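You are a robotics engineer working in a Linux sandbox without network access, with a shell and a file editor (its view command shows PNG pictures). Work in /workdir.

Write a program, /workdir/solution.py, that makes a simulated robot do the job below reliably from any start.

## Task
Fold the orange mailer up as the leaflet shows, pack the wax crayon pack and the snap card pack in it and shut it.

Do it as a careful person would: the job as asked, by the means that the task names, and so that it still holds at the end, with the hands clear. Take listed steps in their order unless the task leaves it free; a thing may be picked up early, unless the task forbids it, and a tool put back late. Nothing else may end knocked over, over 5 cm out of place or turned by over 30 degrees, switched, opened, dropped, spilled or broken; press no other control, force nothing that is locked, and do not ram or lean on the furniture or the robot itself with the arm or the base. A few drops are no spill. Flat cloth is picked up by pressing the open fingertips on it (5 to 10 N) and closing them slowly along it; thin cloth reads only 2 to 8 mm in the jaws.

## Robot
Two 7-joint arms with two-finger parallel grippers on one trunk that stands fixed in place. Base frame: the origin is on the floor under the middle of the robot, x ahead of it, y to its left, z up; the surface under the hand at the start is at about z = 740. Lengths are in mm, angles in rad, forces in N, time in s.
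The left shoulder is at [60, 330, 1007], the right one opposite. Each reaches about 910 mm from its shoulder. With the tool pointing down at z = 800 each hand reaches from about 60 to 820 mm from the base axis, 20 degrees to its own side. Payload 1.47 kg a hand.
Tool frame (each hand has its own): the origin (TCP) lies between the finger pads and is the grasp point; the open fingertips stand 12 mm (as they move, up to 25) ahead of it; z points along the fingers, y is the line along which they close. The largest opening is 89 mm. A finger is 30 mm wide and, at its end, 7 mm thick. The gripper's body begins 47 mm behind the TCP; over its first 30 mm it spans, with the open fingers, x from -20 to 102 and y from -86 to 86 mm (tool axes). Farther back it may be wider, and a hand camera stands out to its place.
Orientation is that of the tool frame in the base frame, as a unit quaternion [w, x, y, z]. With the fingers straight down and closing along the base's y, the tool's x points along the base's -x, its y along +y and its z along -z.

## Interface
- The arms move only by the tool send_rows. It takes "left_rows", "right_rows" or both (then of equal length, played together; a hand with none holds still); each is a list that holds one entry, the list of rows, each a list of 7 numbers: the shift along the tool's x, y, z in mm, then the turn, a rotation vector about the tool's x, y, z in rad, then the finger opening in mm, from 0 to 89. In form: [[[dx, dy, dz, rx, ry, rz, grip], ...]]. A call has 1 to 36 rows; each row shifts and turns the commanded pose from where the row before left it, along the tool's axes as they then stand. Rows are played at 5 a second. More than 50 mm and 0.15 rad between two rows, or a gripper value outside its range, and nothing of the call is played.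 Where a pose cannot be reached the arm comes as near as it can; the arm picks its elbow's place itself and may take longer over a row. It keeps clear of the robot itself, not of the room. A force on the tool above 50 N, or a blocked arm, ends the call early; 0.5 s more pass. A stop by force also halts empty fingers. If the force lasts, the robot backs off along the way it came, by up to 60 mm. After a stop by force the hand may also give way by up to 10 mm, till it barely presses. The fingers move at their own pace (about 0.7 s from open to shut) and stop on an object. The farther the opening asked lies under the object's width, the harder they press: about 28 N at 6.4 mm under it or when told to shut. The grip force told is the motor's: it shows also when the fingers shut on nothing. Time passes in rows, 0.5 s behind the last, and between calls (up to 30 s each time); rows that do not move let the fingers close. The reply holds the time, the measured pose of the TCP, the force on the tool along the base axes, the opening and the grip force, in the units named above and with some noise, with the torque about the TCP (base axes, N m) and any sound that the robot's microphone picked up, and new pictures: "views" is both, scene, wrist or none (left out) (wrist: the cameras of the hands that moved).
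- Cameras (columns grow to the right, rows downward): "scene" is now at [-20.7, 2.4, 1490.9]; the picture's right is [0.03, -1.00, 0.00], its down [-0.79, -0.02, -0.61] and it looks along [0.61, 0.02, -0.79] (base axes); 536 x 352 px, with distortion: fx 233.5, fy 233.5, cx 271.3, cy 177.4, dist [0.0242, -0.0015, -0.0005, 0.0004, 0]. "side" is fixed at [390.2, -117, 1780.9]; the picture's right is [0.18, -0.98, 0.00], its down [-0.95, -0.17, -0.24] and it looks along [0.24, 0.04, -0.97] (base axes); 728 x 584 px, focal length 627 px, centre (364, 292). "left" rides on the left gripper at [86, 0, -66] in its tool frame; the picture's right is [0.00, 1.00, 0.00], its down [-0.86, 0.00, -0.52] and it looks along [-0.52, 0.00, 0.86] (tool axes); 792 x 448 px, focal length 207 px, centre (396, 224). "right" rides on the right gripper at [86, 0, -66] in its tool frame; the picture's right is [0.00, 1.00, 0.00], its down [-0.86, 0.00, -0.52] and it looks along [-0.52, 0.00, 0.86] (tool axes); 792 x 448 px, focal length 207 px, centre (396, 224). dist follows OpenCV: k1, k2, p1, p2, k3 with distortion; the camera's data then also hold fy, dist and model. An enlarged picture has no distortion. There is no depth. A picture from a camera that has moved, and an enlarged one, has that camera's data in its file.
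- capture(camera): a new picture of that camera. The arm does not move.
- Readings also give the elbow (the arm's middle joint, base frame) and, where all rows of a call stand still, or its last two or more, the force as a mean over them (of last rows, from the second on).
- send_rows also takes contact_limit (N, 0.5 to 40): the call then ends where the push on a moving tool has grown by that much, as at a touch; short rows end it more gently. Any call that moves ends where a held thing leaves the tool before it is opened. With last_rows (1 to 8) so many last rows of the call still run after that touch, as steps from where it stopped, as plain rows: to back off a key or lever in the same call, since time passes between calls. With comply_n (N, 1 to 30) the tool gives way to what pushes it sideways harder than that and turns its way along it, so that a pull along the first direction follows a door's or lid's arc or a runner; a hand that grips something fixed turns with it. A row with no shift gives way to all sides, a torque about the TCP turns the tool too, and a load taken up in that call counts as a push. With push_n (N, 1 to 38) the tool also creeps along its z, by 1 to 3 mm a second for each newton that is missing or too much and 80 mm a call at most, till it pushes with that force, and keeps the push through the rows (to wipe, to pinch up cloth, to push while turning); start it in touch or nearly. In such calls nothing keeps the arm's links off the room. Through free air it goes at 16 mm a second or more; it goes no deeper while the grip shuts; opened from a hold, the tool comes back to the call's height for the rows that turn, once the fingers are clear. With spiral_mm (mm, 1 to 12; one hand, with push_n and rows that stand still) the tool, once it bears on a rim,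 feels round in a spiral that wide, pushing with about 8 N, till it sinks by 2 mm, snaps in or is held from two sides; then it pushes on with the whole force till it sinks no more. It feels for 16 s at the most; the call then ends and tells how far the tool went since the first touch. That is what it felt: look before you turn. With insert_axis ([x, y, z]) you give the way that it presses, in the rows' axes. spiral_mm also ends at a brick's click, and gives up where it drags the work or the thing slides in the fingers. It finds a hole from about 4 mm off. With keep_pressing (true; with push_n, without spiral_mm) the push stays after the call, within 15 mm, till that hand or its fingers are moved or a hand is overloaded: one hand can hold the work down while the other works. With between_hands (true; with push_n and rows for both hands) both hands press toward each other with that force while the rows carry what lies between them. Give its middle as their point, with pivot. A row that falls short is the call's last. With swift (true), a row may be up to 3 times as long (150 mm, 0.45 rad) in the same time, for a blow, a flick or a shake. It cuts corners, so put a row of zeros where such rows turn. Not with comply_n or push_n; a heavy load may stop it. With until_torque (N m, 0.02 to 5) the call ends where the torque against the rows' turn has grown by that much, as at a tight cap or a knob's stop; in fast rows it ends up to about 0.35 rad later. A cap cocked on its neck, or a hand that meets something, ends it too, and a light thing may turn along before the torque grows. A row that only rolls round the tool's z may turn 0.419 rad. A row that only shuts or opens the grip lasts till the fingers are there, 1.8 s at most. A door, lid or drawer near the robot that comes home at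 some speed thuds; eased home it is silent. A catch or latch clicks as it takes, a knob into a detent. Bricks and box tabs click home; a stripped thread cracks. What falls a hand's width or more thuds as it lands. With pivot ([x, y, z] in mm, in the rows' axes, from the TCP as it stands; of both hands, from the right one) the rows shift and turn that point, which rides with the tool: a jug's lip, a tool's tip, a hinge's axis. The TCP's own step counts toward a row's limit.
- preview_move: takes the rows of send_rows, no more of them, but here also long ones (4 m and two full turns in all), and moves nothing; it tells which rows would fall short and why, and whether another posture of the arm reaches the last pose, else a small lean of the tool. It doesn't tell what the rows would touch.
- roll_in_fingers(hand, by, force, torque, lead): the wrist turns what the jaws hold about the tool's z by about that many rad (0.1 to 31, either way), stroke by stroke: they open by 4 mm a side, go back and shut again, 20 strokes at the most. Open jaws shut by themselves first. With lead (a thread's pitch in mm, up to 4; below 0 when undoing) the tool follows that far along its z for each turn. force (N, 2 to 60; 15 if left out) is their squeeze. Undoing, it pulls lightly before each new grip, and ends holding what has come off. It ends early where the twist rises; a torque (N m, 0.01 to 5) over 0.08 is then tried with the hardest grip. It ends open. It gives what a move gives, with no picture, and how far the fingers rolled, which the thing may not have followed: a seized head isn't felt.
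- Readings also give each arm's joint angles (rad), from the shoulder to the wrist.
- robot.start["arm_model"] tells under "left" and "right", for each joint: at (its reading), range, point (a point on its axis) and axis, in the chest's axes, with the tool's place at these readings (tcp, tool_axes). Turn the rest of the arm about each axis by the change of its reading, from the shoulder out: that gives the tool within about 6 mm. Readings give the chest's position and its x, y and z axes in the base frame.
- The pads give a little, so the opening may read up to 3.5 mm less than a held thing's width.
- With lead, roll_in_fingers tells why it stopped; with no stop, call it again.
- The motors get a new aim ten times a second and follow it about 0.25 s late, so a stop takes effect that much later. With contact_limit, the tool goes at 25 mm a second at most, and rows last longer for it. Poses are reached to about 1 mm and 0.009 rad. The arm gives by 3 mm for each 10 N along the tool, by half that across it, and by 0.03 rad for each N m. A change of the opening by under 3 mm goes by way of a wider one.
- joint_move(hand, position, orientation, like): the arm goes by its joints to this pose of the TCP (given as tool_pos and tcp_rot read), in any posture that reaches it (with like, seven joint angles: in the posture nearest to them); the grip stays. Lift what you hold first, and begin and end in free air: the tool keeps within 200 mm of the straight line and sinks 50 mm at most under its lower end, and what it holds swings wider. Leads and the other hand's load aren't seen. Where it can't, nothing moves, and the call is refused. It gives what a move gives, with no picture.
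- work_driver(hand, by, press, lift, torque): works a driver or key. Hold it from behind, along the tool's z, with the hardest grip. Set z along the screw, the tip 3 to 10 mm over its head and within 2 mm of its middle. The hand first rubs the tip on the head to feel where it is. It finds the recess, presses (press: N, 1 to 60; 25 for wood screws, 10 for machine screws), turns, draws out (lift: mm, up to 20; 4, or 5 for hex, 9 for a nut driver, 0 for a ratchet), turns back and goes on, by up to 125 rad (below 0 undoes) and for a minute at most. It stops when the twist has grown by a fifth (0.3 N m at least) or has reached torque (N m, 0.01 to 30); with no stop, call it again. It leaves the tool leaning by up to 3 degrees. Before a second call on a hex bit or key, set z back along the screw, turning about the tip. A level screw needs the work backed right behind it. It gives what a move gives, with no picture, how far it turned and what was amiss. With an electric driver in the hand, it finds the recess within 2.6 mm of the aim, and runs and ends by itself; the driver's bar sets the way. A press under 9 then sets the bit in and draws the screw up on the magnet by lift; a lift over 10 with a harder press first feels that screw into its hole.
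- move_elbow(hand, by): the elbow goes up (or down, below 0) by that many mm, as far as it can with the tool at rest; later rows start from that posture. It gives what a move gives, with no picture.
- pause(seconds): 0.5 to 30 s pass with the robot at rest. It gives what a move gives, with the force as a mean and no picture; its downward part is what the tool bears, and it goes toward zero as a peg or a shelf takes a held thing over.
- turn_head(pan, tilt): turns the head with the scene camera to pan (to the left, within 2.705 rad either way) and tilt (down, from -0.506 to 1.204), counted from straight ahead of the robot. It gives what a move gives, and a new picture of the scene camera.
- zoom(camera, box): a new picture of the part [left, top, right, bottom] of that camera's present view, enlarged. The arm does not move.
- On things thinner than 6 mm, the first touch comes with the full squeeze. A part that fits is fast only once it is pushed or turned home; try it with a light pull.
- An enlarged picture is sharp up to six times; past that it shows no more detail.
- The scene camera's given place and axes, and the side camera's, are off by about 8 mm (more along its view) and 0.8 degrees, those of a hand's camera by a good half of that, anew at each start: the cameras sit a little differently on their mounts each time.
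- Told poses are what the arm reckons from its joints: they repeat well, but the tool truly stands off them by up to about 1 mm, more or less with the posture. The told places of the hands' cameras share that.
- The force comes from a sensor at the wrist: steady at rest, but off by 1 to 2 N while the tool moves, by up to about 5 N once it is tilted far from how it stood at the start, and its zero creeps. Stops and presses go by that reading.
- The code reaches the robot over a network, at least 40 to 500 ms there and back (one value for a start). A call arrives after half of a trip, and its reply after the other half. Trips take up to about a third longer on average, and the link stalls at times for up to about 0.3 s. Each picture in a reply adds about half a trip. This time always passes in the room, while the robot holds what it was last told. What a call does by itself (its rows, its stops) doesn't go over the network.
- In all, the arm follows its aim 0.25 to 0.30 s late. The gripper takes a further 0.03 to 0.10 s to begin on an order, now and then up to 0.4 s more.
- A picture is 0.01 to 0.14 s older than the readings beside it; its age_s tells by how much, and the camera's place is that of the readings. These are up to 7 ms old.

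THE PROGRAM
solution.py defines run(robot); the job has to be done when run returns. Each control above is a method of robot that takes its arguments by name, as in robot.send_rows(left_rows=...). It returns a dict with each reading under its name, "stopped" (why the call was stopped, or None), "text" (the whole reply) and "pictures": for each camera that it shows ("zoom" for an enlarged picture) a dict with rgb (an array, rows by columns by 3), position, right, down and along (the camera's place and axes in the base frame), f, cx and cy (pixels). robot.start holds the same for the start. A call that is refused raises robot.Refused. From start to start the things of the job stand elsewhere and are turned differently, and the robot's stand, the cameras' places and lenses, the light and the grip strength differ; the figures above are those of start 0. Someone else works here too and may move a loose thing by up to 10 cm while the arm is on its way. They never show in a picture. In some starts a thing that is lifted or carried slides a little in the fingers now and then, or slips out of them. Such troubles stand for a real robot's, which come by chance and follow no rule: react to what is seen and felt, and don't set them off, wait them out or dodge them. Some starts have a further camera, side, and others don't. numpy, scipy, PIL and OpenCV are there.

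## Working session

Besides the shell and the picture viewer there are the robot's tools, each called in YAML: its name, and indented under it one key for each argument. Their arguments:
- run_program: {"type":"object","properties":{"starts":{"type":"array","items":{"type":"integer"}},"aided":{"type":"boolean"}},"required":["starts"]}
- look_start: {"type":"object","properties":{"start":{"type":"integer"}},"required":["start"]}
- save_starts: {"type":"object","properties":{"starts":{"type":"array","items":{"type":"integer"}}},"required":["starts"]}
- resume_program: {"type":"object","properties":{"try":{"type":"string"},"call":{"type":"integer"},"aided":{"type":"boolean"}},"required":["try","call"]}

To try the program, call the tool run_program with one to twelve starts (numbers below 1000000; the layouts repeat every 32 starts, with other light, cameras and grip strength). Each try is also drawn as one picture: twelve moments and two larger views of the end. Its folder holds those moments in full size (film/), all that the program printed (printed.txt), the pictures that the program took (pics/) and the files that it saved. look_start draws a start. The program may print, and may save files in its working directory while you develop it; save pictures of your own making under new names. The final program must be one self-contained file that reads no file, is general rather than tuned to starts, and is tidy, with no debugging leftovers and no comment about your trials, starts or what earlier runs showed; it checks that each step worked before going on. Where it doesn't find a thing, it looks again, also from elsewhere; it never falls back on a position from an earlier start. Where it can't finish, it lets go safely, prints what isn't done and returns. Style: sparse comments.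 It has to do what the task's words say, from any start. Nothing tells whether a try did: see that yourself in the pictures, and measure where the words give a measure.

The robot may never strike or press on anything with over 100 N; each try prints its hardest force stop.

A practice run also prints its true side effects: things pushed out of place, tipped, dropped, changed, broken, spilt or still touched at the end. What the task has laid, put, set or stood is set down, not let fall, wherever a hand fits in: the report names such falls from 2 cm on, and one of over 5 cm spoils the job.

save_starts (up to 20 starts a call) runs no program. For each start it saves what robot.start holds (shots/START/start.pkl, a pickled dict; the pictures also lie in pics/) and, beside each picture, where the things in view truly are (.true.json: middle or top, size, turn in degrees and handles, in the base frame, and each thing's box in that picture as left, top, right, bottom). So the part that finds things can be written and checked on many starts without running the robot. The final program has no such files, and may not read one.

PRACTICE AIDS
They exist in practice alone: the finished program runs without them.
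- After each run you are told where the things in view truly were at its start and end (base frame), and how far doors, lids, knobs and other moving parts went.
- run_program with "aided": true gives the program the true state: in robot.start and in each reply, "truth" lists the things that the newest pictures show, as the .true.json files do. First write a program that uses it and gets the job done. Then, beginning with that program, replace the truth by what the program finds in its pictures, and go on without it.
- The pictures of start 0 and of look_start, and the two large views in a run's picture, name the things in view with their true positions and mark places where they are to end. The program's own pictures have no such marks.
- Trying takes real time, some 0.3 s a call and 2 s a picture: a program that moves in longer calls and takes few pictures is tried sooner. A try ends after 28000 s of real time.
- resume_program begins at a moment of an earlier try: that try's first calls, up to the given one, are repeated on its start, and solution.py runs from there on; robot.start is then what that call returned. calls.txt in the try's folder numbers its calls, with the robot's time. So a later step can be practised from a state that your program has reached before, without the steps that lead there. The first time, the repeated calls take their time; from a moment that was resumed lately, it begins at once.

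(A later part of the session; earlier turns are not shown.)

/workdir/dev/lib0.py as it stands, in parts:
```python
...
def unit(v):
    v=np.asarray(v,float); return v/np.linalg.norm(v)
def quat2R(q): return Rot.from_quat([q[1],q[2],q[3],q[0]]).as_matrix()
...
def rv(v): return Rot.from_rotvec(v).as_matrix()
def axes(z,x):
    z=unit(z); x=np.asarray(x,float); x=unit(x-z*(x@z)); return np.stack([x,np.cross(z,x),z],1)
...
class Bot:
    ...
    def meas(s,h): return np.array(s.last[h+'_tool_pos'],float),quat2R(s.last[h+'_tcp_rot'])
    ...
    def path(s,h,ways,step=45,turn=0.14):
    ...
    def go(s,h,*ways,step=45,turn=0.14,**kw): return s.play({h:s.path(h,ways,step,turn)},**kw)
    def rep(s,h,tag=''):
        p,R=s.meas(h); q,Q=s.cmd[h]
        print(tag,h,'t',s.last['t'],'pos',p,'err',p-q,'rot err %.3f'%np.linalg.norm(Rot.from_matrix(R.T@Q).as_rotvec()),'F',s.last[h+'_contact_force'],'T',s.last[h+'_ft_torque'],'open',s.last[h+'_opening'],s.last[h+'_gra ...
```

run_program:
  starts: [1]
  aided: true

```text
start 1: the program ran to its end; ended at 23 s after 19 calls; force stops 0; side effects: none; picture: runs/004_start1/film.png
truly, at the start (base frame, mm): orange mailer middle [548.0, 23.0, 741.0], turned -62.0 degrees; wax crayon pack middle [678.0, 301.0, 749.0], turned 49.0 degrees; orange mailer inside top [552.0, 25.0, 743.0], turned -62.0 degrees; snap card pack middle [659.0, -326.0, 749.0], turned -93.0 degrees
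truly, at the end (base frame, mm): orange mailer middle [548.0, 23.0, 741.0], turned -62.0 degrees; wax crayon pack middle [678.0, 301.0, 749.0], turned 49.0 degrees; orange mailer inside top [552.0, 25.0, 743.0], turned -62.0 degrees; snap card pack middle [659.0, -326.0, 749.0], turned -93.0 degrees; orange mailer left front ear middle [417.0, 83.0, 741.0], turned to -0.0 degrees (shut 90.0, open 0.0); orange mailer front wall middle [471.0, -19.0, 741.0], turned to 0.0 degrees (shut 90.0, open 0.0); orange mailer left outer wall middle [489.0, 133.0, 741.0], turned to -0.0 degrees (shut 90.0, open 0.0); orange mailer left wall top middle [472.0, 164.0, 741.0], turned to 0.0 degrees (shut 90.0, open 0.0); orange mailer left inner wall middle [456.0, 194.0, 741.0], turned to 0.0 degrees (shut 90.0, open 0.0); orange mailer left back ear middle [570.0, 165.0, 741.0], turned to 0.0 degrees (shut 90.0, open 0.0); orange mailer back wall middle [626.0, 65.0, 741.0], turned to -0.0 degrees (shut 90.0, open 0.0); orange mailer right front ear middle [527.0, -119.0, 741.0], turned to -0.0 degrees (shut 90.0, open 0.0); orange mailer right outer wall middle [608.0, -87.0, 741.0], turned to -0.0 degrees (shut 90.0, open 0.0); orange mailer left lid wing middle [652.0, 199.0, 741.0], turned to 0.0 degrees (shut 90.0, open 0.0); orange mailer right back ear middle [679.0, -37.0, 741.0], turned to 0.0 degrees (shut 90.0, open 0.0); orange mailer right wall top middle [624.0, -118.0, 741.0], turned to 0.0 degrees (shut 90.0, open 0.0)
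truly, parts that move: orange mailer left front ear turns from 90 (shut) to 0 (open) degrees: -0 at the start, -0 to -0 on the way, -0 at the end; orange mailer left outer wall turns from 90 (shut) to 0 (open) degrees: -0 at the start, -0 to -0 on the way, -0 at the end; orange mailer front wall turns from 90 (shut) to 0 (open) degrees: 0 at the start, 0 to 0 on the way, 0 at the end; orange mailer left wall top turns from 90 (shut) to 0 (open) degrees: 0 at the start, 0 to 0 on the way, 0 at the end; orange mailer left inner wall turns from 90 (shut) to 0 (open) degrees: 0 at the start, 0 to 0 on the way, 0 at the end; orange mailer left back ear turns from 90 (shut) to 0 (open) degrees: 0 at the start, 0 to 0 on the way, 0 at the end; orange mailer back wall turns from 90 (shut) to 0 (open) degrees: -0 at the start, -0 to -0 on the way, -0 at the end; orange mailer right front ear turns from 90 (shut) to 0 (open) degrees: -0 at the start, -0 to -0 on the way, -0 at the end
10.866177558898926
 left t 10.2 pos [ 450.5   61.  1099.4] err [ 0.5  1.  -0.6] rot err 0.004 F [-0.9, -0.4, -0.9] T [-0.14, -0.04, 0.12] open 88.8 0.0
t: 10.2
left_tool_pos: [450.5, 61.0, 1099.4]
left_tcp_rot: [0.501, 0.499, 0.501, -0.499]
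left_contact_force: [-0.9, -0.4, -0.9]
left_ft_torque: [-0.14, -0.04, 0.12]
left_opening: 88.8
left_grasp_force: 0.0
left_joint angles: [-0.117, -0.124, 0.176, 2.375, 1.627, 1.534, 0.885]
left_elbow: [76.1, 323.0, 1303.9]
right_tool_pos: [443.2, -675.9, 1021.7]
right_tcp_rot: [0.0, 0.0, 1.0, 0.0]
right_contact_force: [-0.2, 0.0, 0.1]
right_ft_torque: [0.01, -0.02, 0.0]
right_opening: 88.8
right_grasp_force: 0.1
right_joint angles: [-0.639, 0.129, -0.101, 1.728, 0.014, 1.285, 2.396]
right_elbow: [128.9, -388.1, 1291.1]
left joints allow a turn about the tool's z of: [3.84, -2.094]
chest position: [0.0, -0.1, 1007.1]
chest axes: [[1.0, 0.0, 0.0], [0.0, 1.0, 0.0], [0.0, 0.0, 1.0]]
head pan, tilt: [0.129, 0.925]
14.522470474243164
 left t 13.2 pos [ 450.6   59.8 1099.7] err [ 0.6 -0.2 -0.3] rot err 0.005 F [-0.7, -0.2, -0.9] T [-0.13, -0.04, 0.1] open 44.9 0.1
 left t 15.4 pos [ 450.6   59.9 1099.7] err [ 0.6 -0.1 -0.3] rot err 0.005 F [-0.9, -0.3, -0.9] T [-0.13, -0.04, 0.12] open 0.0 22.5
 left t 19.4 pos [ 450.3   59.9 1099.3] err [ 0.3 -0.1 -0.7] rot err 0.007 F [-0.7, -0.2, -0.9] T [-0.14, -0.04, 0.1] open 0.0 22.9
 left t 21.8 pos [ 450.4   60.  1099.7] err [ 0.4  0.  -0.3] rot err 0.002 F [-0.8, -0.2, -1.1] T [-0.16, -0.04, 0.11] open 88.8 0.0
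28.962787628173828
```

```bash
cd /workdir; ls runs/004_start1/pics | grep png | tr '\n' ' '; cat > dev/util.py <<'E'
import json,glob,numpy as np,cv2,sys,os
def load(f):
    p=json.load(open(f.replace('.png','.json')))
    for k in('position','right','down','along'): p[k]=np.array(p[k])
    p['rgb']=cv2.imread(f)[...,::-1].copy(); return p
def proj(p,P):
    d=P-np.asarray(p['position']); z=d@np.asarray(p['along']); x=d@np.asarray(p['right'])/z; y=d@np.asarray(p['down'])/z
    if 'dist' in p:
        k1,k2,p1,p2,k3=p['dist']; r2=x*x+y*y; g=1+k1*r2+k2*r2*r2+k3*r2**3
        x,y=x*g+2*p1*x*y+p2*(r2+2*x*x), y*g+p1*(r2+2*y*y)+2*p2*x*y
    return np.stack([p['f']*x+p['cx'],p.get('fy',p['f'])*y+p['cy']],-1)
def plane(p,o,eu,ev,ur,vr,s):
    us=np.arange(ur[0],ur[1],1/s); vs=np.arange(vr[1],vr[0],-1/s)
    P=np.asarray(o,float)+us[None,:,None]*np.asarray(eu,float)+vs[:,None,None]*np.asarray(ev,float)
    uv=proj(p,P).astype(np.float32)
    return cv2.remap(p['rgb'],uv[...,0],uv[...,1],cv2.INTER_LINEAR)
def grid(im,ur,vr,s,step=10,lab=20):
    im=im.copy(); ov=im.copy()
    for u in range(int(np.ceil(ur[0]/step))*step,int(ur[1]),step):
        x=int(round((u-ur[0])*s)); cv2.line(ov,(x,0),(x,im.shape[0]),(0,0,255) if u%50==0 else (255,255,255),1)
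    for v in range(int(np.ceil(vr[0]/step))*step,int(vr[1]),step):
        y=int(round((vr[1]-v)*s)); cv2.line(ov,(0,y),(im.shape[1],y),(0,0,255) if v%50==0 else (255,255,255),1)
    im=cv2.addWeighted(im,0.7,ov,0.3,0)
    for u in range(int(np.ceil(ur[0]/lab))*lab,int(ur[1]),lab): cv2.putText(im,str(u),(int((u-ur[0])*s)-10,12),0,0.4,(255,255,0),1)
    for v in range(int(np.ceil(vr[0]/lab))*lab,int(vr[1]),lab): cv2.putText(im,str(v),(2,int((vr[1]-v)*s)+4),0,0.4,(255,255,0),1)
    return im
def sheet(files,out,cols=3,w=640):
    ims=[]
    for f in files:
        i=cv2.imread(f); i=cv2.resize(i,(w,int(i.shape[0]*w/i.shape[1])),interpolation=cv2.INTER_AREA); cv2.putText(i,os.path.basename(f)[:-4],(4,16),0,0.55,(0,255,255),1); ims.append(i)
    H=max(i.shape[0] for i in ims); ims=[np.pad(i,((0,H-i.shape[0]),(0,0),(0,0))) for i in ims]
    while len(ims)%cols: ims.append(np.zeros_like(ims[0]))
    cv2.imwrite(out,np.vstack([np.hstack(ims[k:k+cols]) for k in range(0,len(ims),cols)]))
E
python3 - <<'E'
import sys; sys.path.insert(0,'/workdir/dev')
from util import *
fs=sorted(glob.glob('/workdir/runs/004_start1/pics/*zoom.png'))
a=np.radians(-62); eu=[np.cos(a),np.sin(a),0]; ev=[-np.sin(a),np.cos(a),0]
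ur=(-245,245); vr=(-140,320); s=3
out=None
for f in fs[:9]:
    im=plane(load(f),[548,23,743],eu,ev,ur,vr,s)
    if out is None: out=im
    else:
        m=cv2.erode((im.sum(2)>0).astype(np.uint8),np.ones((5,5)))>0; out[m]=im[m]
cv2.imwrite('/workdir/tmp/blank.png',grid(out,ur,vr,s)[...,::-1])
sheet(fs[9:],'/workdir/tmp/grip.png')
E
```

```text
000_left.png 000_right.png 000_scene.png 000_side.png 001_zoom.png 002_zoom.png 003_zoom.png 004_zoom.png 005_zoom.png 006_zoom.png 007_zoom.png 008_zoom.png 009_zoom.png 012_zoom.png 015_zoom.png 017_zoom.png 020_zoom.png 023_zoom.png 
```

View /workdir/tmp/blank.png

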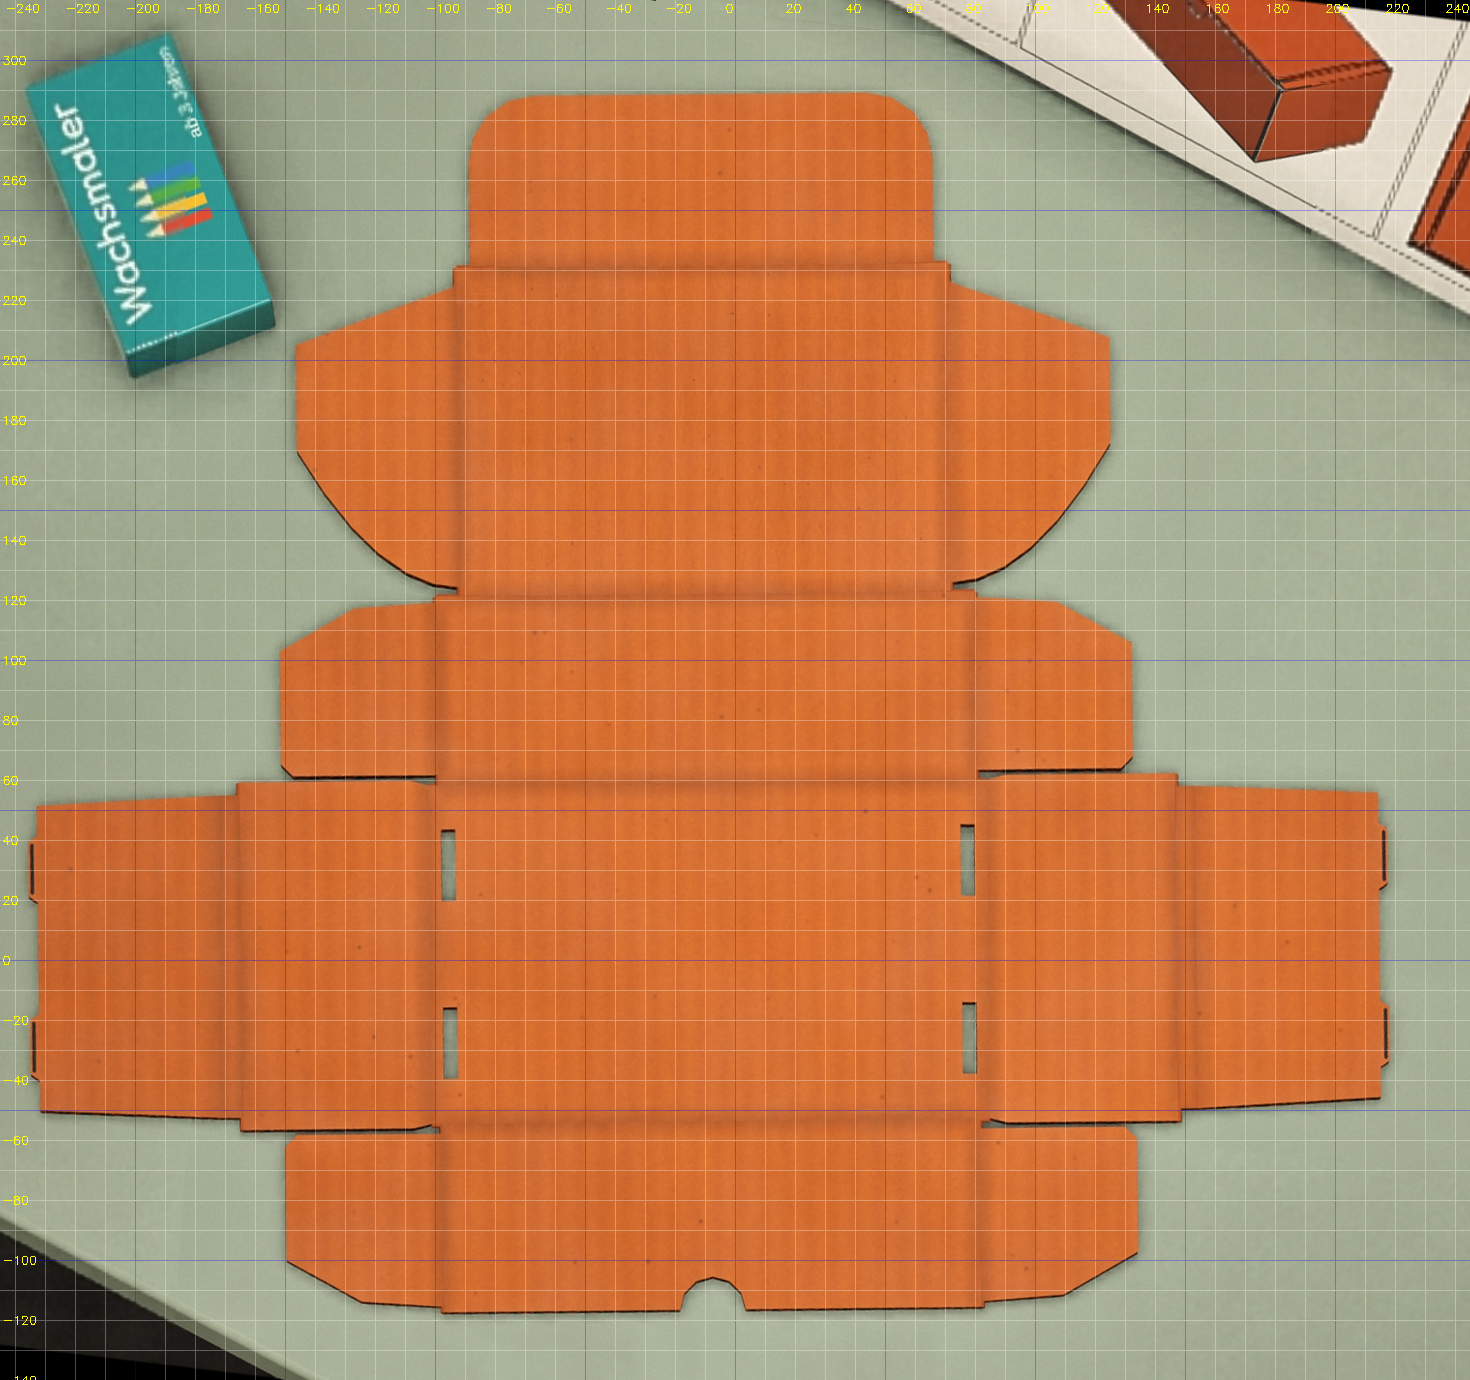

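View /workdir/tmp/grip.png

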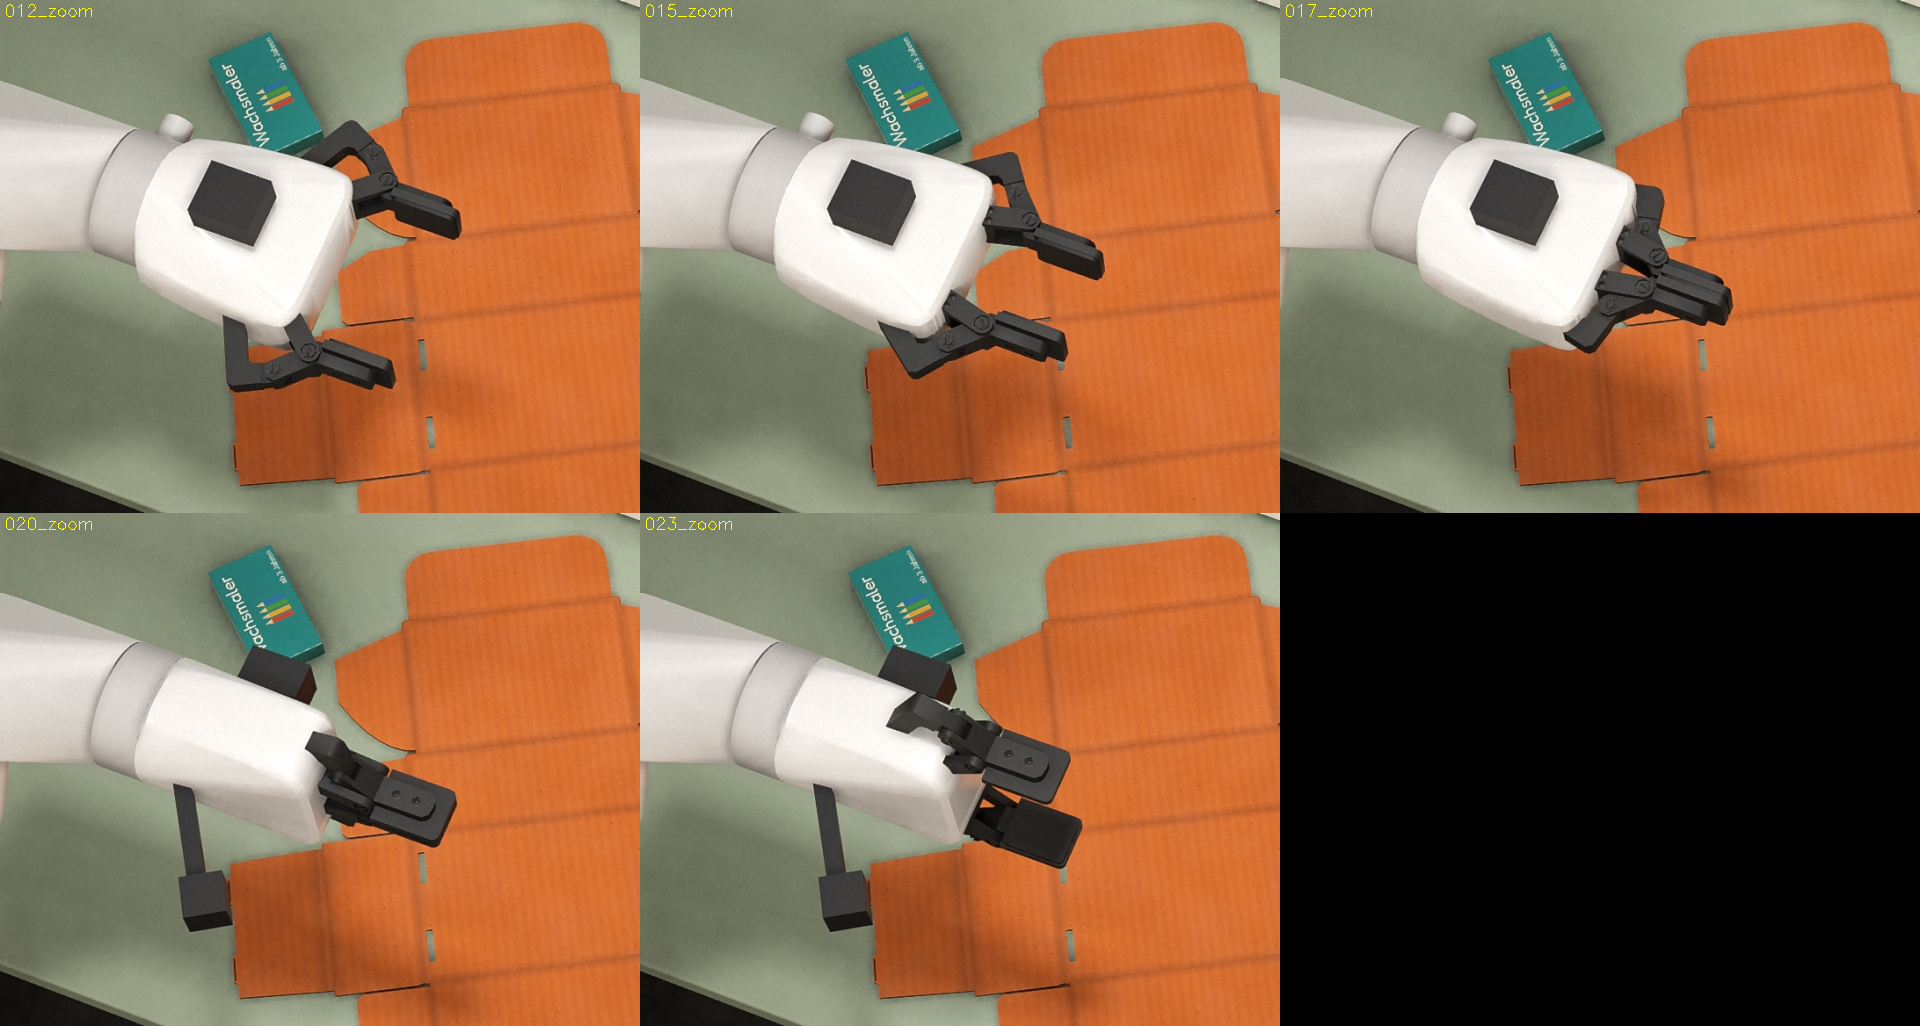

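```bash
cd /workdir; cat >> dev/lib0.py <<'E'
SHORT={'front wall':'FW','back wall':'BW','left front ear':'LFE','right front ear':'RFE','left back ear':'LBE','right back ear':'RBE','left outer wall':'LO','right outer wall':'RO','left wall top':'LT','right wall top':'RT','left inner wall':'LI','right inner wall':'RI','left lid wing':'LW','right lid wing':'RW'}
def truth(r):
    return {t['name']:t for t in r.get('truth',[])}
def ang(r):
    T=truth(r); s=''
    m=T.get('orange mailer')
    if m: s+='%s y%s t%s | '%(m['centre'],m['yaw'],m['tilt'])
    s+=' '.join('%s=%.0f'%(SHORT.get(n[14:],n[14:]),t['now']) for n,t in sorted(T.items()) if 'now' in t and abs(t['now'])>0.5)
    return s
class Fr:
    def __init__(s,o,yaw):
        s.o=np.array([o[0],o[1],740.0]); s.R=rv([0,0,yaw]); s.yaw=yaw
    def p(s,*a): return s.o+s.R@np.array(a if len(a)==3 else a[0],float)
    def d(s,*a): return s.R@np.array(a if len(a)==3 else a[0],float)
    def ax(s,z,x): return s.R@axes(z,x)
    def inv(s,P): return s.R.T@(np.asarray(P)-s.o)
def tipz(g):
    y=g/2+26.0-35.0
    return 59.1+np.sqrt(55.0**2-y*y)+61-150
def tcp(tip,R,g=0,y=0,x=0):
    return np.asarray(tip,float)-R@np.array([x,y,tipz(g)])
def zoomat(robot,cam,pic,P,half):
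    d=np.asarray(P)-pic['position']; z=d@pic['along']; u=pic['f']*(d@pic['right'])/z+pic['cx']; v=pic['f']*(d@pic['down'])/z+pic['cy']
    H,W=pic['rgb'].shape[:2]; w=min(half*pic['f']/z,W/2); h=w*H/W
    u=np.clip(u,w,W-w); v=np.clip(v,h,H-h)
    return robot.zoom(camera=cam,box=[int(u-w),int(v-h),int(u+w),int(v+h)])
E
cat > dev/e2.py <<'E'
def run(robot):
    b=Bot(robot); t0=time.time(); side=robot.start['pictures']['side']
    c=side['position']; P=np.array([450,60,1150.]); dn=unit(P-c)
    zt=unit(np.cross(dn,[1,0,0])); zt*=-np.sign(zt[1])
    for x,gs in ((-dn,(89,0)),(np.cross(zt,dn),(0,))):
        R=axes(zt,x)
        for g in gs:
            b.go('left',(P+60*zt,R,g)); b.rep('left'); zoomat(robot,'side',side,P,130)
            print('POSE',b.last['left_tool_pos'],b.last['left_tcp_rot'])
    m=truth(robot.start)['orange mailer']; F=Fr(m['centre'],np.radians(m['yaw']))
    Rl=F.ax([0.35,0,-1],[-1,0,0]); 
    b.go('left',(tcp(F.p(-40,10,150),Rl),Rl,0),(tcp(F.p(-40,10,12),Rl),))
    r=b.go('left',(tcp(F.p(-40,10,-5),Rl),),step=3,contact_limit=4); b.rep('left','touch'); print(r['text'])
    r=b.go('left',(b.cmd['left'][0]-[0,0,4],)); b.rep('left','press')
    Rr=F.ax([0,0,-1],[1,0,0])
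    b.go('right',(tcp(F.p(60,-135,150),Rr),Rr,0),(tcp(F.p(60,-135,10),Rr),))
    r=b.go('right',(tcp(F.p(60,-135,-5),Rr),),step=2,contact_limit=2); b.rep('right','touch')
    b.go('right',(b.cmd['right'][0]+[0,0,1],)); b.rep('right','up')
    for i in range(14):
        r=b.go('right',(b.cmd['right'][0]+F.d(0,1,0),)); b.rep('right','in %s'%F.inv(b.meas('right')[0])); print(ang(r))
        if np.array(r['right_contact_force'])@F.d(0,1,0)<-5: break
    zoomat(robot,'side',side,F.p(0,-60,0),150)
    for i in range(8):
        r=b.go('right',(b.cmd['right'][0]+F.d(0,0.15*i,3),)); b.rep('right','up %s'%F.inv(b.meas('right')[0])); print(ang(r))
    r=zoomat(robot,'side',side,F.p(0,-60,0),150); print(ang(r))
    print(time.time()-t0)
E
cat dev/lib0.py dev/e2.py > solution.py
```

```text
(no output)
```

run_program:
  starts: [15]
  aided: true

```text
start 15: the program ran to its end; ended at 36 s after 36 calls; force stops 0; side effects: none; picture: runs/005_start15/film.png
truly, at the start (base frame, mm): orange mailer middle [556.0, 32.0, 741.0], turned -100.0 degrees; wax crayon pack middle [735.0, 240.0, 749.0], turned -114.0 degrees; orange mailer inside top [560.0, 31.0, 743.0], turned -100.0 degrees; snap card pack middle [693.0, -278.0, 749.0], turned -16.0 degrees
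truly, at the end (base frame, mm): orange mailer middle [558.0, 32.0, 742.0], turned -100.0 degrees; wax crayon pack middle [735.0, 240.0, 749.0], turned -114.0 degrees; orange mailer inside top [562.0, 31.0, 743.0], turned -100.0 degrees; snap card pack middle [693.0, -278.0, 749.0], turned -16.0 degrees; orange mailer right front ear middle [453.0, -67.0, 742.0], turned to 0.0 degrees (shut 90.0, open 0.0); orange mailer front wall middle [472.0, 47.0, 742.0], turned to -0.1 degrees (shut 90.0, open 0.0); orange mailer right outer wall middle [537.0, -91.0, 742.0], turned to 0.0 degrees (shut 90.0, open 0.0); orange mailer right wall top middle [531.0, -126.0, 742.0], turned to -0.0 degrees (shut 90.0, open 0.0); orange mailer left front ear middle [493.0, 160.0, 742.0], turned to 0.0 degrees (shut 90.0, open 0.0); orange mailer right inner wall middle [525.0, -159.0, 742.0], turned to -0.0 degrees (shut 90.0, open 0.0); orange mailer right back ear middle [624.0, -96.0, 742.0], turned to 0.0 degrees (shut 90.0, open 0.0); orange mailer back wall middle [645.0, 17.0, 742.0], turned to 0.0 degrees (shut 90.0, open 0.0); orange mailer left outer wall middle [580.0, 155.0, 742.0], turned to 0.0 degrees (shut 90.0, open 0.0); orange mailer left wall top middle [586.0, 189.0, 742.0], turned to -0.0 degrees (shut 90.0, open 0.0); orange mailer left back ear middle [664.0, 130.0, 742.0], turned to 0.0 degrees (shut 90.0, open 0.0); orange mailer left inner wall middle [592.0, 223.0, 742.0], turned to -0.0 degrees (shut 90.0, open 0.0)
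truly, parts that move: orange mailer left front ear turns from 90 (shut) to 0 (open) degrees: -0 at the start, -0 to -0 on the way, 0 at the end; orange mailer left wall top turns from 90 (shut) to 0 (open) degrees: 0 at the start, 0 to 0 on the way, -0 at the end; orange mailer left inner wall turns from 90 (shut) to 0 (open) degrees: 0 at the start, 0 to 0 on the way, -0 at the end; orange mailer left outer wall turns from 90 (shut) to 0 (open) degrees: -0 at the start, -0 to -0 on the way, 0 at the end; orange mailer front wall turns from 90 (shut) to 0 (open) degrees: 0 at the start, -0.1 to 0 on the way, -0.1 at the end; orange mailer left back ear turns from 90 (shut) to 0 (open) degrees: 0 at the start, 0 to 0 on the way, 0 at the end; orange mailer right front ear turns from 90 (shut) to 0 (open) degrees: -0 at the start, -0 to -0 on the way, 0 at the end; orange mailer right outer wall turns from 90 (shut) to 0 (open) degrees: -0 at the start, -0 to -0 on the way, 0 at the end
.0, 32.0, 741.0] y-100.0 t0 | 
in [  60.3 -125.9   25. ] right t 25.2 pos [421.5  -5.5 765. ] err [ 0.5 -0.4  0. ] rot err 0.000 F [-0.1, 0.1, -0.1] T [-0.01, -0.02, -0.01] open 0.0 22.8
[556.0, 32.0, 741.0] y-100.0 t0 | 
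in [  59.8 -125.1   25.3] right t 26.0 pos [422.4  -5.2 765.3] err [0.4 0.1 0.3] rot err 0.000 F [-0.2, 0.0, -0.1] T [0.01, -0.01, 0.0] open 0.0 21.9
[557.0, 32.0, 741.0] y-100.0 t0 | 
in [  59.7 -124.1   25.5] right t 26.9 pos [423.4  -5.2 765.5] err [0.4 0.3 0.5] rot err 0.000 F [-0.4, 0.3, 1.0] T [-0.02, 0.01, 0.0] open 0.0 23.2
[557.0, 32.0, 742.0] y-100.0 t0 | 
in [  59.6 -123.1   26.2] right t 27.7 pos [424.4  -5.3 766.2] err [0.4 0.4 1.2] rot err 0.000 F [-0.9, 0.0, 2.0] T [-0.01, 0.01, 0.01] open 0.0 22.6
[558.0, 32.0, 742.0] y-100.0 t0 | 
in [  59.4 -122.3   26.1] right t 28.5 pos [425.2  -5.3 766.1] err [0.2 0.5 1.1] rot err 0.000 F [-1.3, 0.0, 2.6] T [0.03, -0.01, 0.01] open 0.0 22.3
[558.0, 32.0, 742.0] y-100.0 t0 | 
up [  61.  -122.3   27.7] right t 29.5 pos [425.   -6.8 767.7] err [ 0.  -1.  -0.3] rot err 0.000 F [0.0, 0.0, 0.2] T [-0.01, -0.01, -0.01] open 0.0 23.1
[558.0, 32.0, 742.0] y-100.0 t0 | 
up [  60.2 -122.4   31.1] right t 30.3 pos [425.   -6.  771.1] err [-0.1 -0.1  0.1] rot err 0.000 F [-0.2, 0.3, -0.1] T [-0.04, -0.02, 0.0] open 0.0 23.0
[558.0, 32.0, 742.0] y-100.0 t0 | 
up [  59.7 -121.2   34.4] right t 31.2 pos [426.3  -5.8 774.4] err [0.9 0.1 0.4] rot err 0.000 F [-0.3, -0.1, -0.1] T [0.01, -0.05, -0.01] open 0.0 22.8
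[558.0, 32.0, 742.0] y-100.0 t0 | 
up [  59.7 -121.3   37.3] right t 32.0 pos [426.2  -5.7 777.3] err [0.3 0.3 0.3] rot err 0.000 F [-0.3, -0.2, -0.1] T [0.03, -0.04, 0.0] open 0.0 22.6
[558.0, 32.0, 742.0] y-100.0 t0 | 
up [  59.8 -120.5   40.3] right t 32.8 pos [426.9  -6.  780.3] err [0.4 0.1 0.3] rot err 0.000 F [0.0, 0.2, 0.3] T [-0.03, 0.0, 0.0] open 0.0 23.3
[558.0, 32.0, 742.0] y-100.0 t0 | 
up [  60.1 -119.5   43.4] right t 33.7 pos [427.9  -6.4 783.4] err [ 0.7 -0.2  0.4] rot err 0.000 F [0.0, 0.2, 0.2] T [-0.04, 0.01, 0.0] open 0.0 22.4
[558.0, 32.0, 742.0] y-100.0 t0 | 
up [  59.4 -118.6   46.7] right t 34.5 pos [428.9  -5.9 786.7] err [0.8 0.5 0.7] rot err 0.000 F [0.2, 0.1, 0.1] T [-0.02, 0.04, 0.0] open 0.0 22.3
[558.0, 32.0, 742.0] y-100.0 t0 | 
up [  59.5 -117.6   49.7] right t 35.3 pos [429.8  -6.2 789.7] err [0.7 0.4 0.7] rot err 0.000 F [0.2, -0.1, 0.1] T [0.02, 0.04, 0.0] open 0.0 22.5
[558.0, 32.0, 742.0] y-100.0 t0 | 
[558.0, 32.0, 742.0] y-100.0 t0 | 
39.83186364173889
```

```bash
cd /workdir; head -60 runs/005_start15/printed.txt | cut -c1-220; python3 - <<'E'
import sys,re; sys.path.insert(0,'/workdir/dev')
from util import *
from lib0 import quat2R
fs=sorted(glob.glob('/workdir/runs/005_start15/pics/*zoom.png'))
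ps=[eval(l[5:].replace('] [','],[')) for l in open('/workdir/runs/005_start15/printed.txt') if l.startswith('POSE')]
ims=[]
for f,(p,q),ax in zip(fs,ps,(1,1,0)):
    R=quat2R(q); ur=(-190,50); vr=(-105,115); s=3
    ims.append(grid(plane(load(f),p,R[:,2],R[:,ax],ur,vr,s),ur,vr,s))
cv2.imwrite('/workdir/tmp/grip.png',np.hstack(ims)[...,::-1])
sheet(fs[3:],'/workdir/tmp/a.png',2)
E
```

```text
 left t 3.0 pos [ 411.4  236.2 1083.5] err [-38.6 235.8 -59.8] rot err 0.758 F [-1.9, -0.1, -0.7] T [-0.09, -0.14, 0.19] open 88.8 0.0
POSE [411.4, 236.2, 1083.5] [-0.297, -0.331, 0.828, -0.342]
 left t 4.6 pos [ 410.3  236.  1083.4] err [-39.7 235.6 -59.9] rot err 0.756 F [-2.0, -0.5, -0.4] T [-0.02, -0.15, 0.18] open 0.0 22.6
POSE [410.3, 236.0, 1083.4] [-0.297, -0.332, 0.827, -0.342]
 left t 5.6 pos [ 410.3  236.  1083.4] err [-39.7 235.6 -59.9] rot err 2.089 F [-1.7, -0.7, -0.7] T [-0.05, -0.11, 0.15] open 0.0 23.2
POSE [410.3, 236.0, 1083.4] [-0.297, -0.332, 0.827, -0.342]
touch left t 8.4 pos [ 408.7  232.5 1082.1] err [-165.5  154.9  324.1] rot err 2.563 F [-1.7, -0.5, -0.9] T [-0.08, -0.11, 0.16] open 0.0 22.4
t: 8.4
left_tool_pos: [408.7, 232.5, 1082.1]
left_tcp_rot: [-0.297, -0.332, 0.827, -0.342]
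left_contact_force: [-1.7, -0.5, -0.9]
left_ft_torque: [-0.08, -0.11, 0.16]
left_opening: 0.0
left_grasp_force: 22.4
left_joint angles: [-2.086, -1.087, 1.091, 1.932, 1.257, 2.704, 3.06]
left_elbow: [222.8, 136.9, 1164.9]
right_tool_pos: [444.1, -674.8, 1031.5]
right_tcp_rot: [0.0, 0.0, 1.0, -0.001]
right_contact_force: [-0.2, 0.0, -0.2]
right_ft_torque: [0.0, -0.04, 0.0]
right_opening: 88.8
right_grasp_force: 0.1
right_joint angles: [-0.356, 0.136, -0.405, 1.703, 0.054, 1.312, 2.37]
right_elbow: [135.0, -380.0, 1291.0]
left joints allow a turn about the tool's z of: [6.283, 0.0]
chest position: [0.0, -0.1, 1006.9]
chest axes: [[1.0, 0.0, 0.0], [0.0, 1.0, 0.0], [0.0, 0.0, 1.0]]
head pan, tilt: [-0.096, 0.888]
press left t 9.2 pos [ 408.7  232.5 1082.1] err [-165.5  154.9  328.1] rot err 2.563 F [-1.6, -0.4, -0.3] T [-0.02, -0.12, 0.15] open 0.0 22.8
STOP stopped in row 7 (right hand): the force on the tool changed by as much as was asked; the commanded pose now lies on the row's line, as far along as the tool got
touch right t 16.1 pos [411.2  -3.4 764. ] err [0. 0. 0.] rot err 0.000 F [0.2, 0.0, 0.3] T [0.02, 0.01, 0.0] open 0.0 22.4
up right t 16.9 pos [411.8  -3.4 765.3] err [0.6 0.  0.3] rot err 0.000 F [0.0, 0.0, -0.1] T [0.0, 0.0, 0.0] open 0.0 22.1
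in [  59.9 -135.9   25.2] right t 17.7 pos [411.8  -3.4 765.2] err [-0.4  0.2  0.2] rot err 0.000 F [-0.1, 0.0, -0.1] T [0.0, -0.02, 0.01] open 0.0 22.7
[556.0, 32.0, 741.0] y-100.0 t0 | 
in [  60.2 -134.5   25.2] right t 18.6 pos [413.1  -3.9 765.2] err [-0.1 -0.2  0.2] rot err 0.000 F [0.0, -0.2, -0.2] T [0.03, 0.01, 0.0] open 0.0 22.7
[556.0, 32.0, 741.0] y-100.0 t0 | 
in [  59.8 -133.2   25. ] right t 19.4 pos [414.4  -3.8 765. ] err [0.2 0.1 0. ] rot err 0.000 F [0.0, -0.1, -0.2] T [0.01, 0.0, 0.0] open 0.0 22.4
[556.0, 32.0, 741.0] y-100.0 t0 | 
in [  59.5 -132.3   25.2] right t 20.2 pos [415.4  -3.6 765.2] err [0.3 0.5 0.2] rot err 0.000 F [-0.1, 0.0, -0.2] T [0.0, -0.01, 0.0] open 0.0 23.6
[556.0, 32.0, 741.0] y-100.0 t0 | 
in [  59.7 -131.4   25.1] right t 21.1 pos [416.2  -4.  765.1] err [0.1 0.3 0.1] rot err 0.000 F [-0.1, 0.1, -0.1] T [-0.02, -0.01, 0.01] open 0.0 22.6
[556.0, 32.0, 741.0] y-100.0 t0 | 
in [  59.7 -130.3   25. ] right t 21.9 pos [417.3  -4.2 765. ] err [0.2 0.2 0. ] rot err 0.000 F [0.1, 0.1, -0.1] T [-0.02, 0.02, -0.01] open 0.0 22.7
[556.0, 32.0, 741.0] y-100.0 t0 | 
in [  59.6 -129.4   24.8] right t 22.7 pos [418.2  -4.2 764.8] err [ 0.1  0.4 -0.2] rot err 0.000 F [-0.1, 0.0, -0.1] T [0.01, -0.01, -0.01] open 0.0 22.7
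[556.0, 32.0, 741.0] y-100.0 t0 | 
in [  59.5 -128.1   24.7] right t 23.5 pos [419.5  -4.4 764.7] err [ 0.4  0.4 -0.3] rot err 0.000 F [-0.1, 0.0, -0.3] T [-0.01, -0.02, 0.0] open 0.0 23.1
[556.0, 32.0, 741.0] y-100.0 t0 | 
in [  60.2 -127.2   24.8] right t 24.4 pos [420.3  -5.2 764.8] err [ 0.2 -0.2 -0.2] rot err 0.000 F [-0.1, -0.4, 0.0] T [0.05, -0.01, -0.01] open 0.0 23.6
[556.0, 32.0, 741.0] y-100.0 t0 | 
in [  60.3 -125.9   25. ] right t 25.2 pos [421.5  -5.5 765. ] err [ 0.5 -0.4  0. ] rot err 0.000 F [-0.1, 0.1, -0.1] T [-0.01, -0.02, -0.01] open 0.0 22.8
[556.0, 32.0, 741.0] y-100.0 t0 | 
in [  59.8 -125.1   25.3] right t 26.0 pos [422.4  -5.2 765.3] err [0.4 0.1 0.3] rot err 0.000 F [-0.2, 0.0, -0.1] T [0.01, -0.01, 0.0] open 0.0 21.9
[557.0, 32.0, 741.0] y-100.0 t0 | 
in [  59.7 -124.1   25.5] right t 26.9 pos [423.4  -5.2 765.5] err [0.4 0.3 0.5] rot err 0.000 F [-0.4, 0.3, 1.0] T [-0.02, 0.01, 0.0] open 0.0 23.2
[557.0, 32.0, 742.0] y-100.0 t0 | 
in [  59.6 -123.1   26.2] right t 27.7 pos [424.4  -5.3 766.2] err [0.4 0.4 1.2] rot err 0.000 F [-0.9, 0.0, 2.0] T [-0.01, 0.01, 0.01] open 0.0 22.6
[558.0, 32.0, 742.0] y-100.0 t0 | 
in [  59.4 -122.3   26.1] right t 28.5 pos [425.2  -5.3 766.1] err [0.2 0.5 1.1] rot err 0.000 F [-1.3, 0.0, 2.6] T [0.03, -0.01, 0.01] open 0.0 22.3
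[558.0, 32.0, 742.0] y-100.0 t0 | 
```

View /workdir/tmp/grip.png

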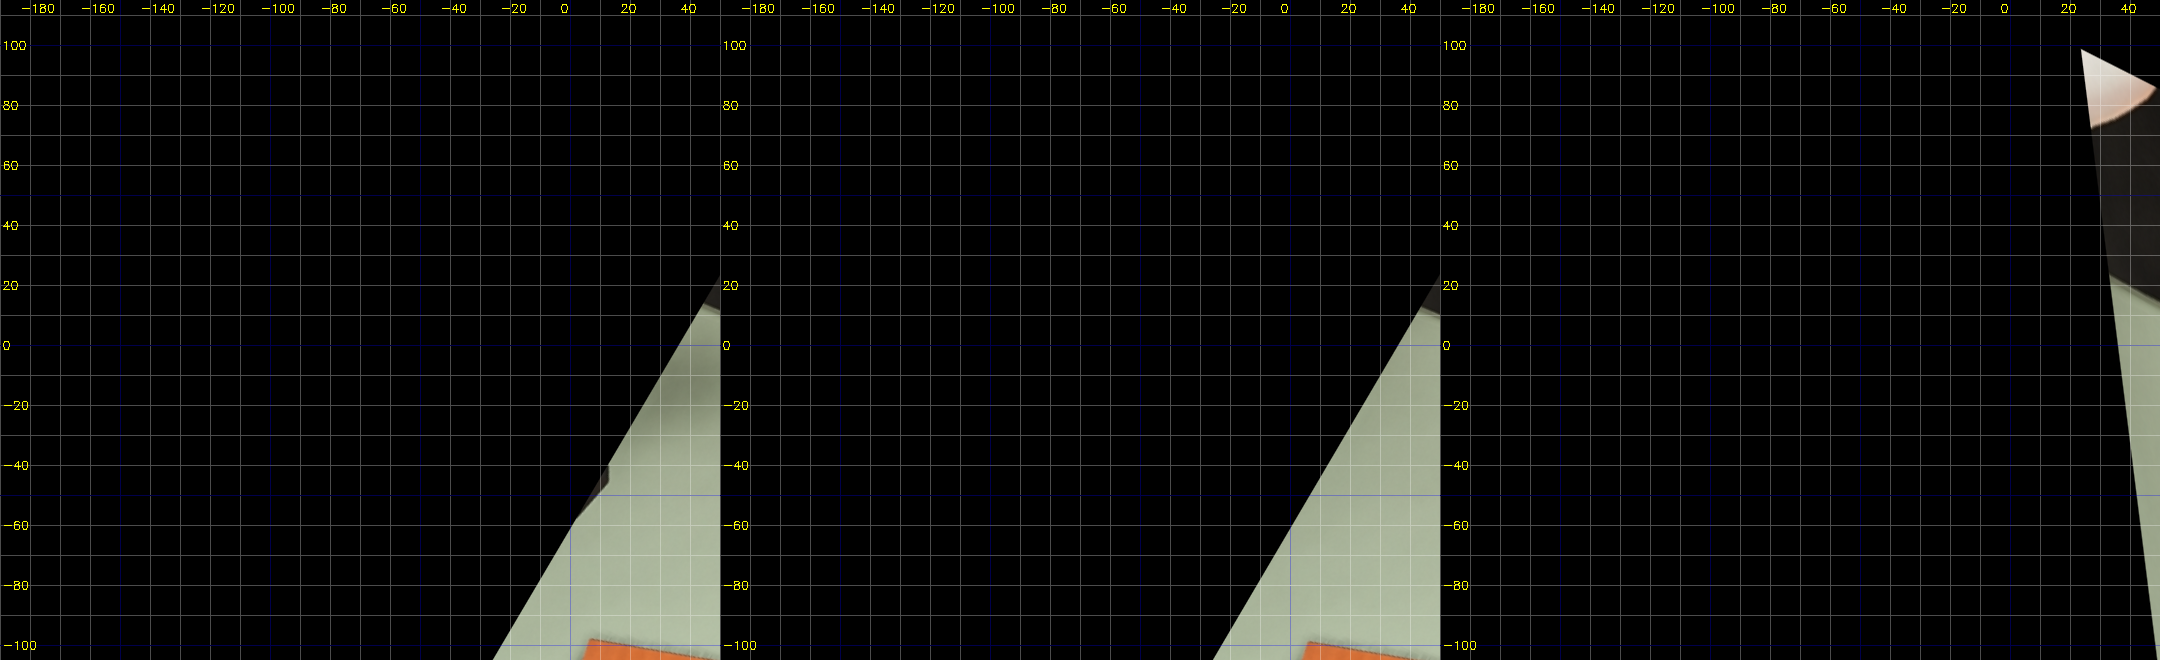

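```bash
cd /workdir; cat >> dev/lib0.py <<'E'
class Kin:
    def __init__(s,start,h):
        m=start['arm_model'][h]; C=np.array(start['chest axes'],float).T; c=np.array(start['chest position'],float)
        s.at=np.array(m['at']); s.lo,s.hi=np.array(m['range']).T
        s.pt=np.array(m['point'])@C.T+c; s.ax=np.array([unit(a) for a in np.array(m['axis'])@C.T])
        s.p=C@np.array(m['tcp'])+c; s.R=Rot.from_matrix(C@np.array(m['tool_axes']).T).as_matrix()
        s.K=[np.array([[0,-a[2],a[1]],[a[2],0,-a[0]],[-a[1],a[0],0]]) for a in s.ax]; s.K2=[k@k for k in s.K]
    def fk(s,q):
        R=np.eye(3); t=np.zeros(3); P=np.empty((7,3)); A=np.empty((7,3))
        for i in range(7):
            P[i]=R@s.pt[i]+t; A[i]=R@s.ax[i]; d=q[i]-s.at[i]
            R=R@(np.eye(3)+np.sin(d)*s.K[i]+(1-np.cos(d))*s.K2[i]); t=P[i]-R@s.pt[i]
        return R@s.p+t,R@s.R,P,A
    def ik(s,p,R,q,rest=None,n=40):
        q=np.array(q,float)
        for it in range(n):
            a,Ra,P,A=s.fk(q)
            e=np.r_[(p-a)/300,Rot.from_matrix(R@Ra.T).as_rotvec()]
            err=np.linalg.norm(e)
            if err<1e-3 and (rest is None or it>8): break
            J=np.vstack([np.cross(A,a-P).T/300,A.T])
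            Ji=J.T@np.linalg.inv(J@J.T+2e-3*np.eye(6))
            dq=Ji@e
            if rest is not None and it<n-8: dq+=(np.eye(7)-np.linalg.pinv(J)@J)@(0.3*(rest-q))*(it<=7)
            q=np.clip(q+dq*min(1,0.5/max(1e-9,np.abs(dq).max())),s.lo+0.03,s.hi-0.03)
        return q,err
E
cat > tmp/k.py <<'E'
import sys; sys.path.insert(0,'/workdir/dev')
from lib0 import *
np.set_printoptions(precision=2)
for s in (0,1,15,10,20,12):
    st=pickle.load(open(f'/workdir/shots/{s}/start.pkl','rb'))
    for h in('left','right'): print(s,h,st[h+'_joint angles'],st[h+'_elbow'])
st=pickle.load(open(f'/workdir/shots/15/start.pkl','rb'))
k=Kin(st,'left'); print(k.fk([-2.086, -1.087, 1.091, 1.932, 1.257, 2.704, 3.06])[0],[408.7, 232.5, 1082.1])
for h in('left','right'):
    k=Kin(st,h); p,R,P,A=k.fk(np.zeros(7)); print(h,p,R,P,A,sep='\n')
E
python3 tmp/k.py
```

```text
0 left [0.695, -0.246, -0.239, 2.016, -0.059, 1.365, -2.667] [51.1, 354.0, 1303.9]
0 right [1.456, -0.344, -0.892, 2.112, -0.281, 1.262, -2.464] [93.2, -402.1, 1294.2]
1 left [-0.929, -0.269, 0.143, 2.119, 0.038, 1.288, 2.342] [49.2, 303.1, 1303.0]
1 right [-0.639, 0.129, -0.101, 1.728, 0.014, 1.285, 2.396] [128.9, -388.1, 1291.1]
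15 left [-0.709, -0.246, -0.056, 2.232, -0.016, 1.155, 2.386] [42.8, 319.0, 1303.9]
15 right [-0.356, 0.136, -0.403, 1.702, 0.054, 1.312, 2.37] [135.0, -380.0, 1291.0]
10 left [1.7, -0.846, -1.272, 2.033, -0.805, 1.471, -2.477] [137.0, 531.1, 1212.9]
10 right [0.0, 0.155, -0.565, 1.754, 0.086, 1.258, 2.555] [149.1, -358.1, 1290.0]
20 left [-0.269, -0.316, -0.552, 2.121, -0.168, 1.297, 2.391] [6.0, 343.9, 1298.9]
20 right [-0.949, -0.284, 0.305, 2.039, 0.08, 1.374, 2.461] [52.7, -293.0, 1302.1]
12 left [-0.679, 0.141, -0.066, 1.81, 0.01, 1.189, 2.393] [131.1, 391.1, 1290.2]
12 right [1.422, -0.194, -1.054, 2.056, -0.182, 1.189, -2.697] [99.9, -367.1, 1299.9]
[ 408.92  232.58 1081.92] [408.7, 232.5, 1082.1]
left
[ -40.74  329.86 1889.28]
[[-1. -0.  0.]
 [ 0. -1.  0.]
 [ 0.  0.  1.]]
[[  60.07  329.89 1006.9 ]
 [  60.07  329.89 1006.9 ]
 [  60.03  329.9  1299.88]
 [ 112.61  329.86 1299.93]
 [  35.18  329.92 1642.46]
 [  35.18  329.92 1642.46]
 [ -40.78  329.92 1739.48]]
[[ 0.  0. -1.]
 [ 0.  1.  0.]
 [-0.  0. -1.]
 [ 0.  1. -0.]
 [-0. -0. -1.]
 [ 0.  1. -0.]
 [-0. -0. -1.]]
right
[ -40.94 -330.12 1889.18]
[[-1. -0.  0.]
 [ 0. -1. -0.]
 [ 0. -0.  1.]]
[[  59.93 -330.11 1006.9 ]
 [  59.93 -330.11 1006.9 ]
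 [  59.96 -330.07 1299.94]
 [ 112.43 -330.1  1299.92]
 [  34.96 -330.15 1642.41]
 [  34.96 -330.15 1642.41]
 [ -41.03 -330.12 1739.38]]
[[ 0.  0.  1.]
 [ 0.  1.  0.]
 [-0.  0.  1.]
 [ 0.  1. -0.]
 [-0.  0.  1.]
 [ 0.  1.  0.]
 [ 0. -0.  1.]]
```

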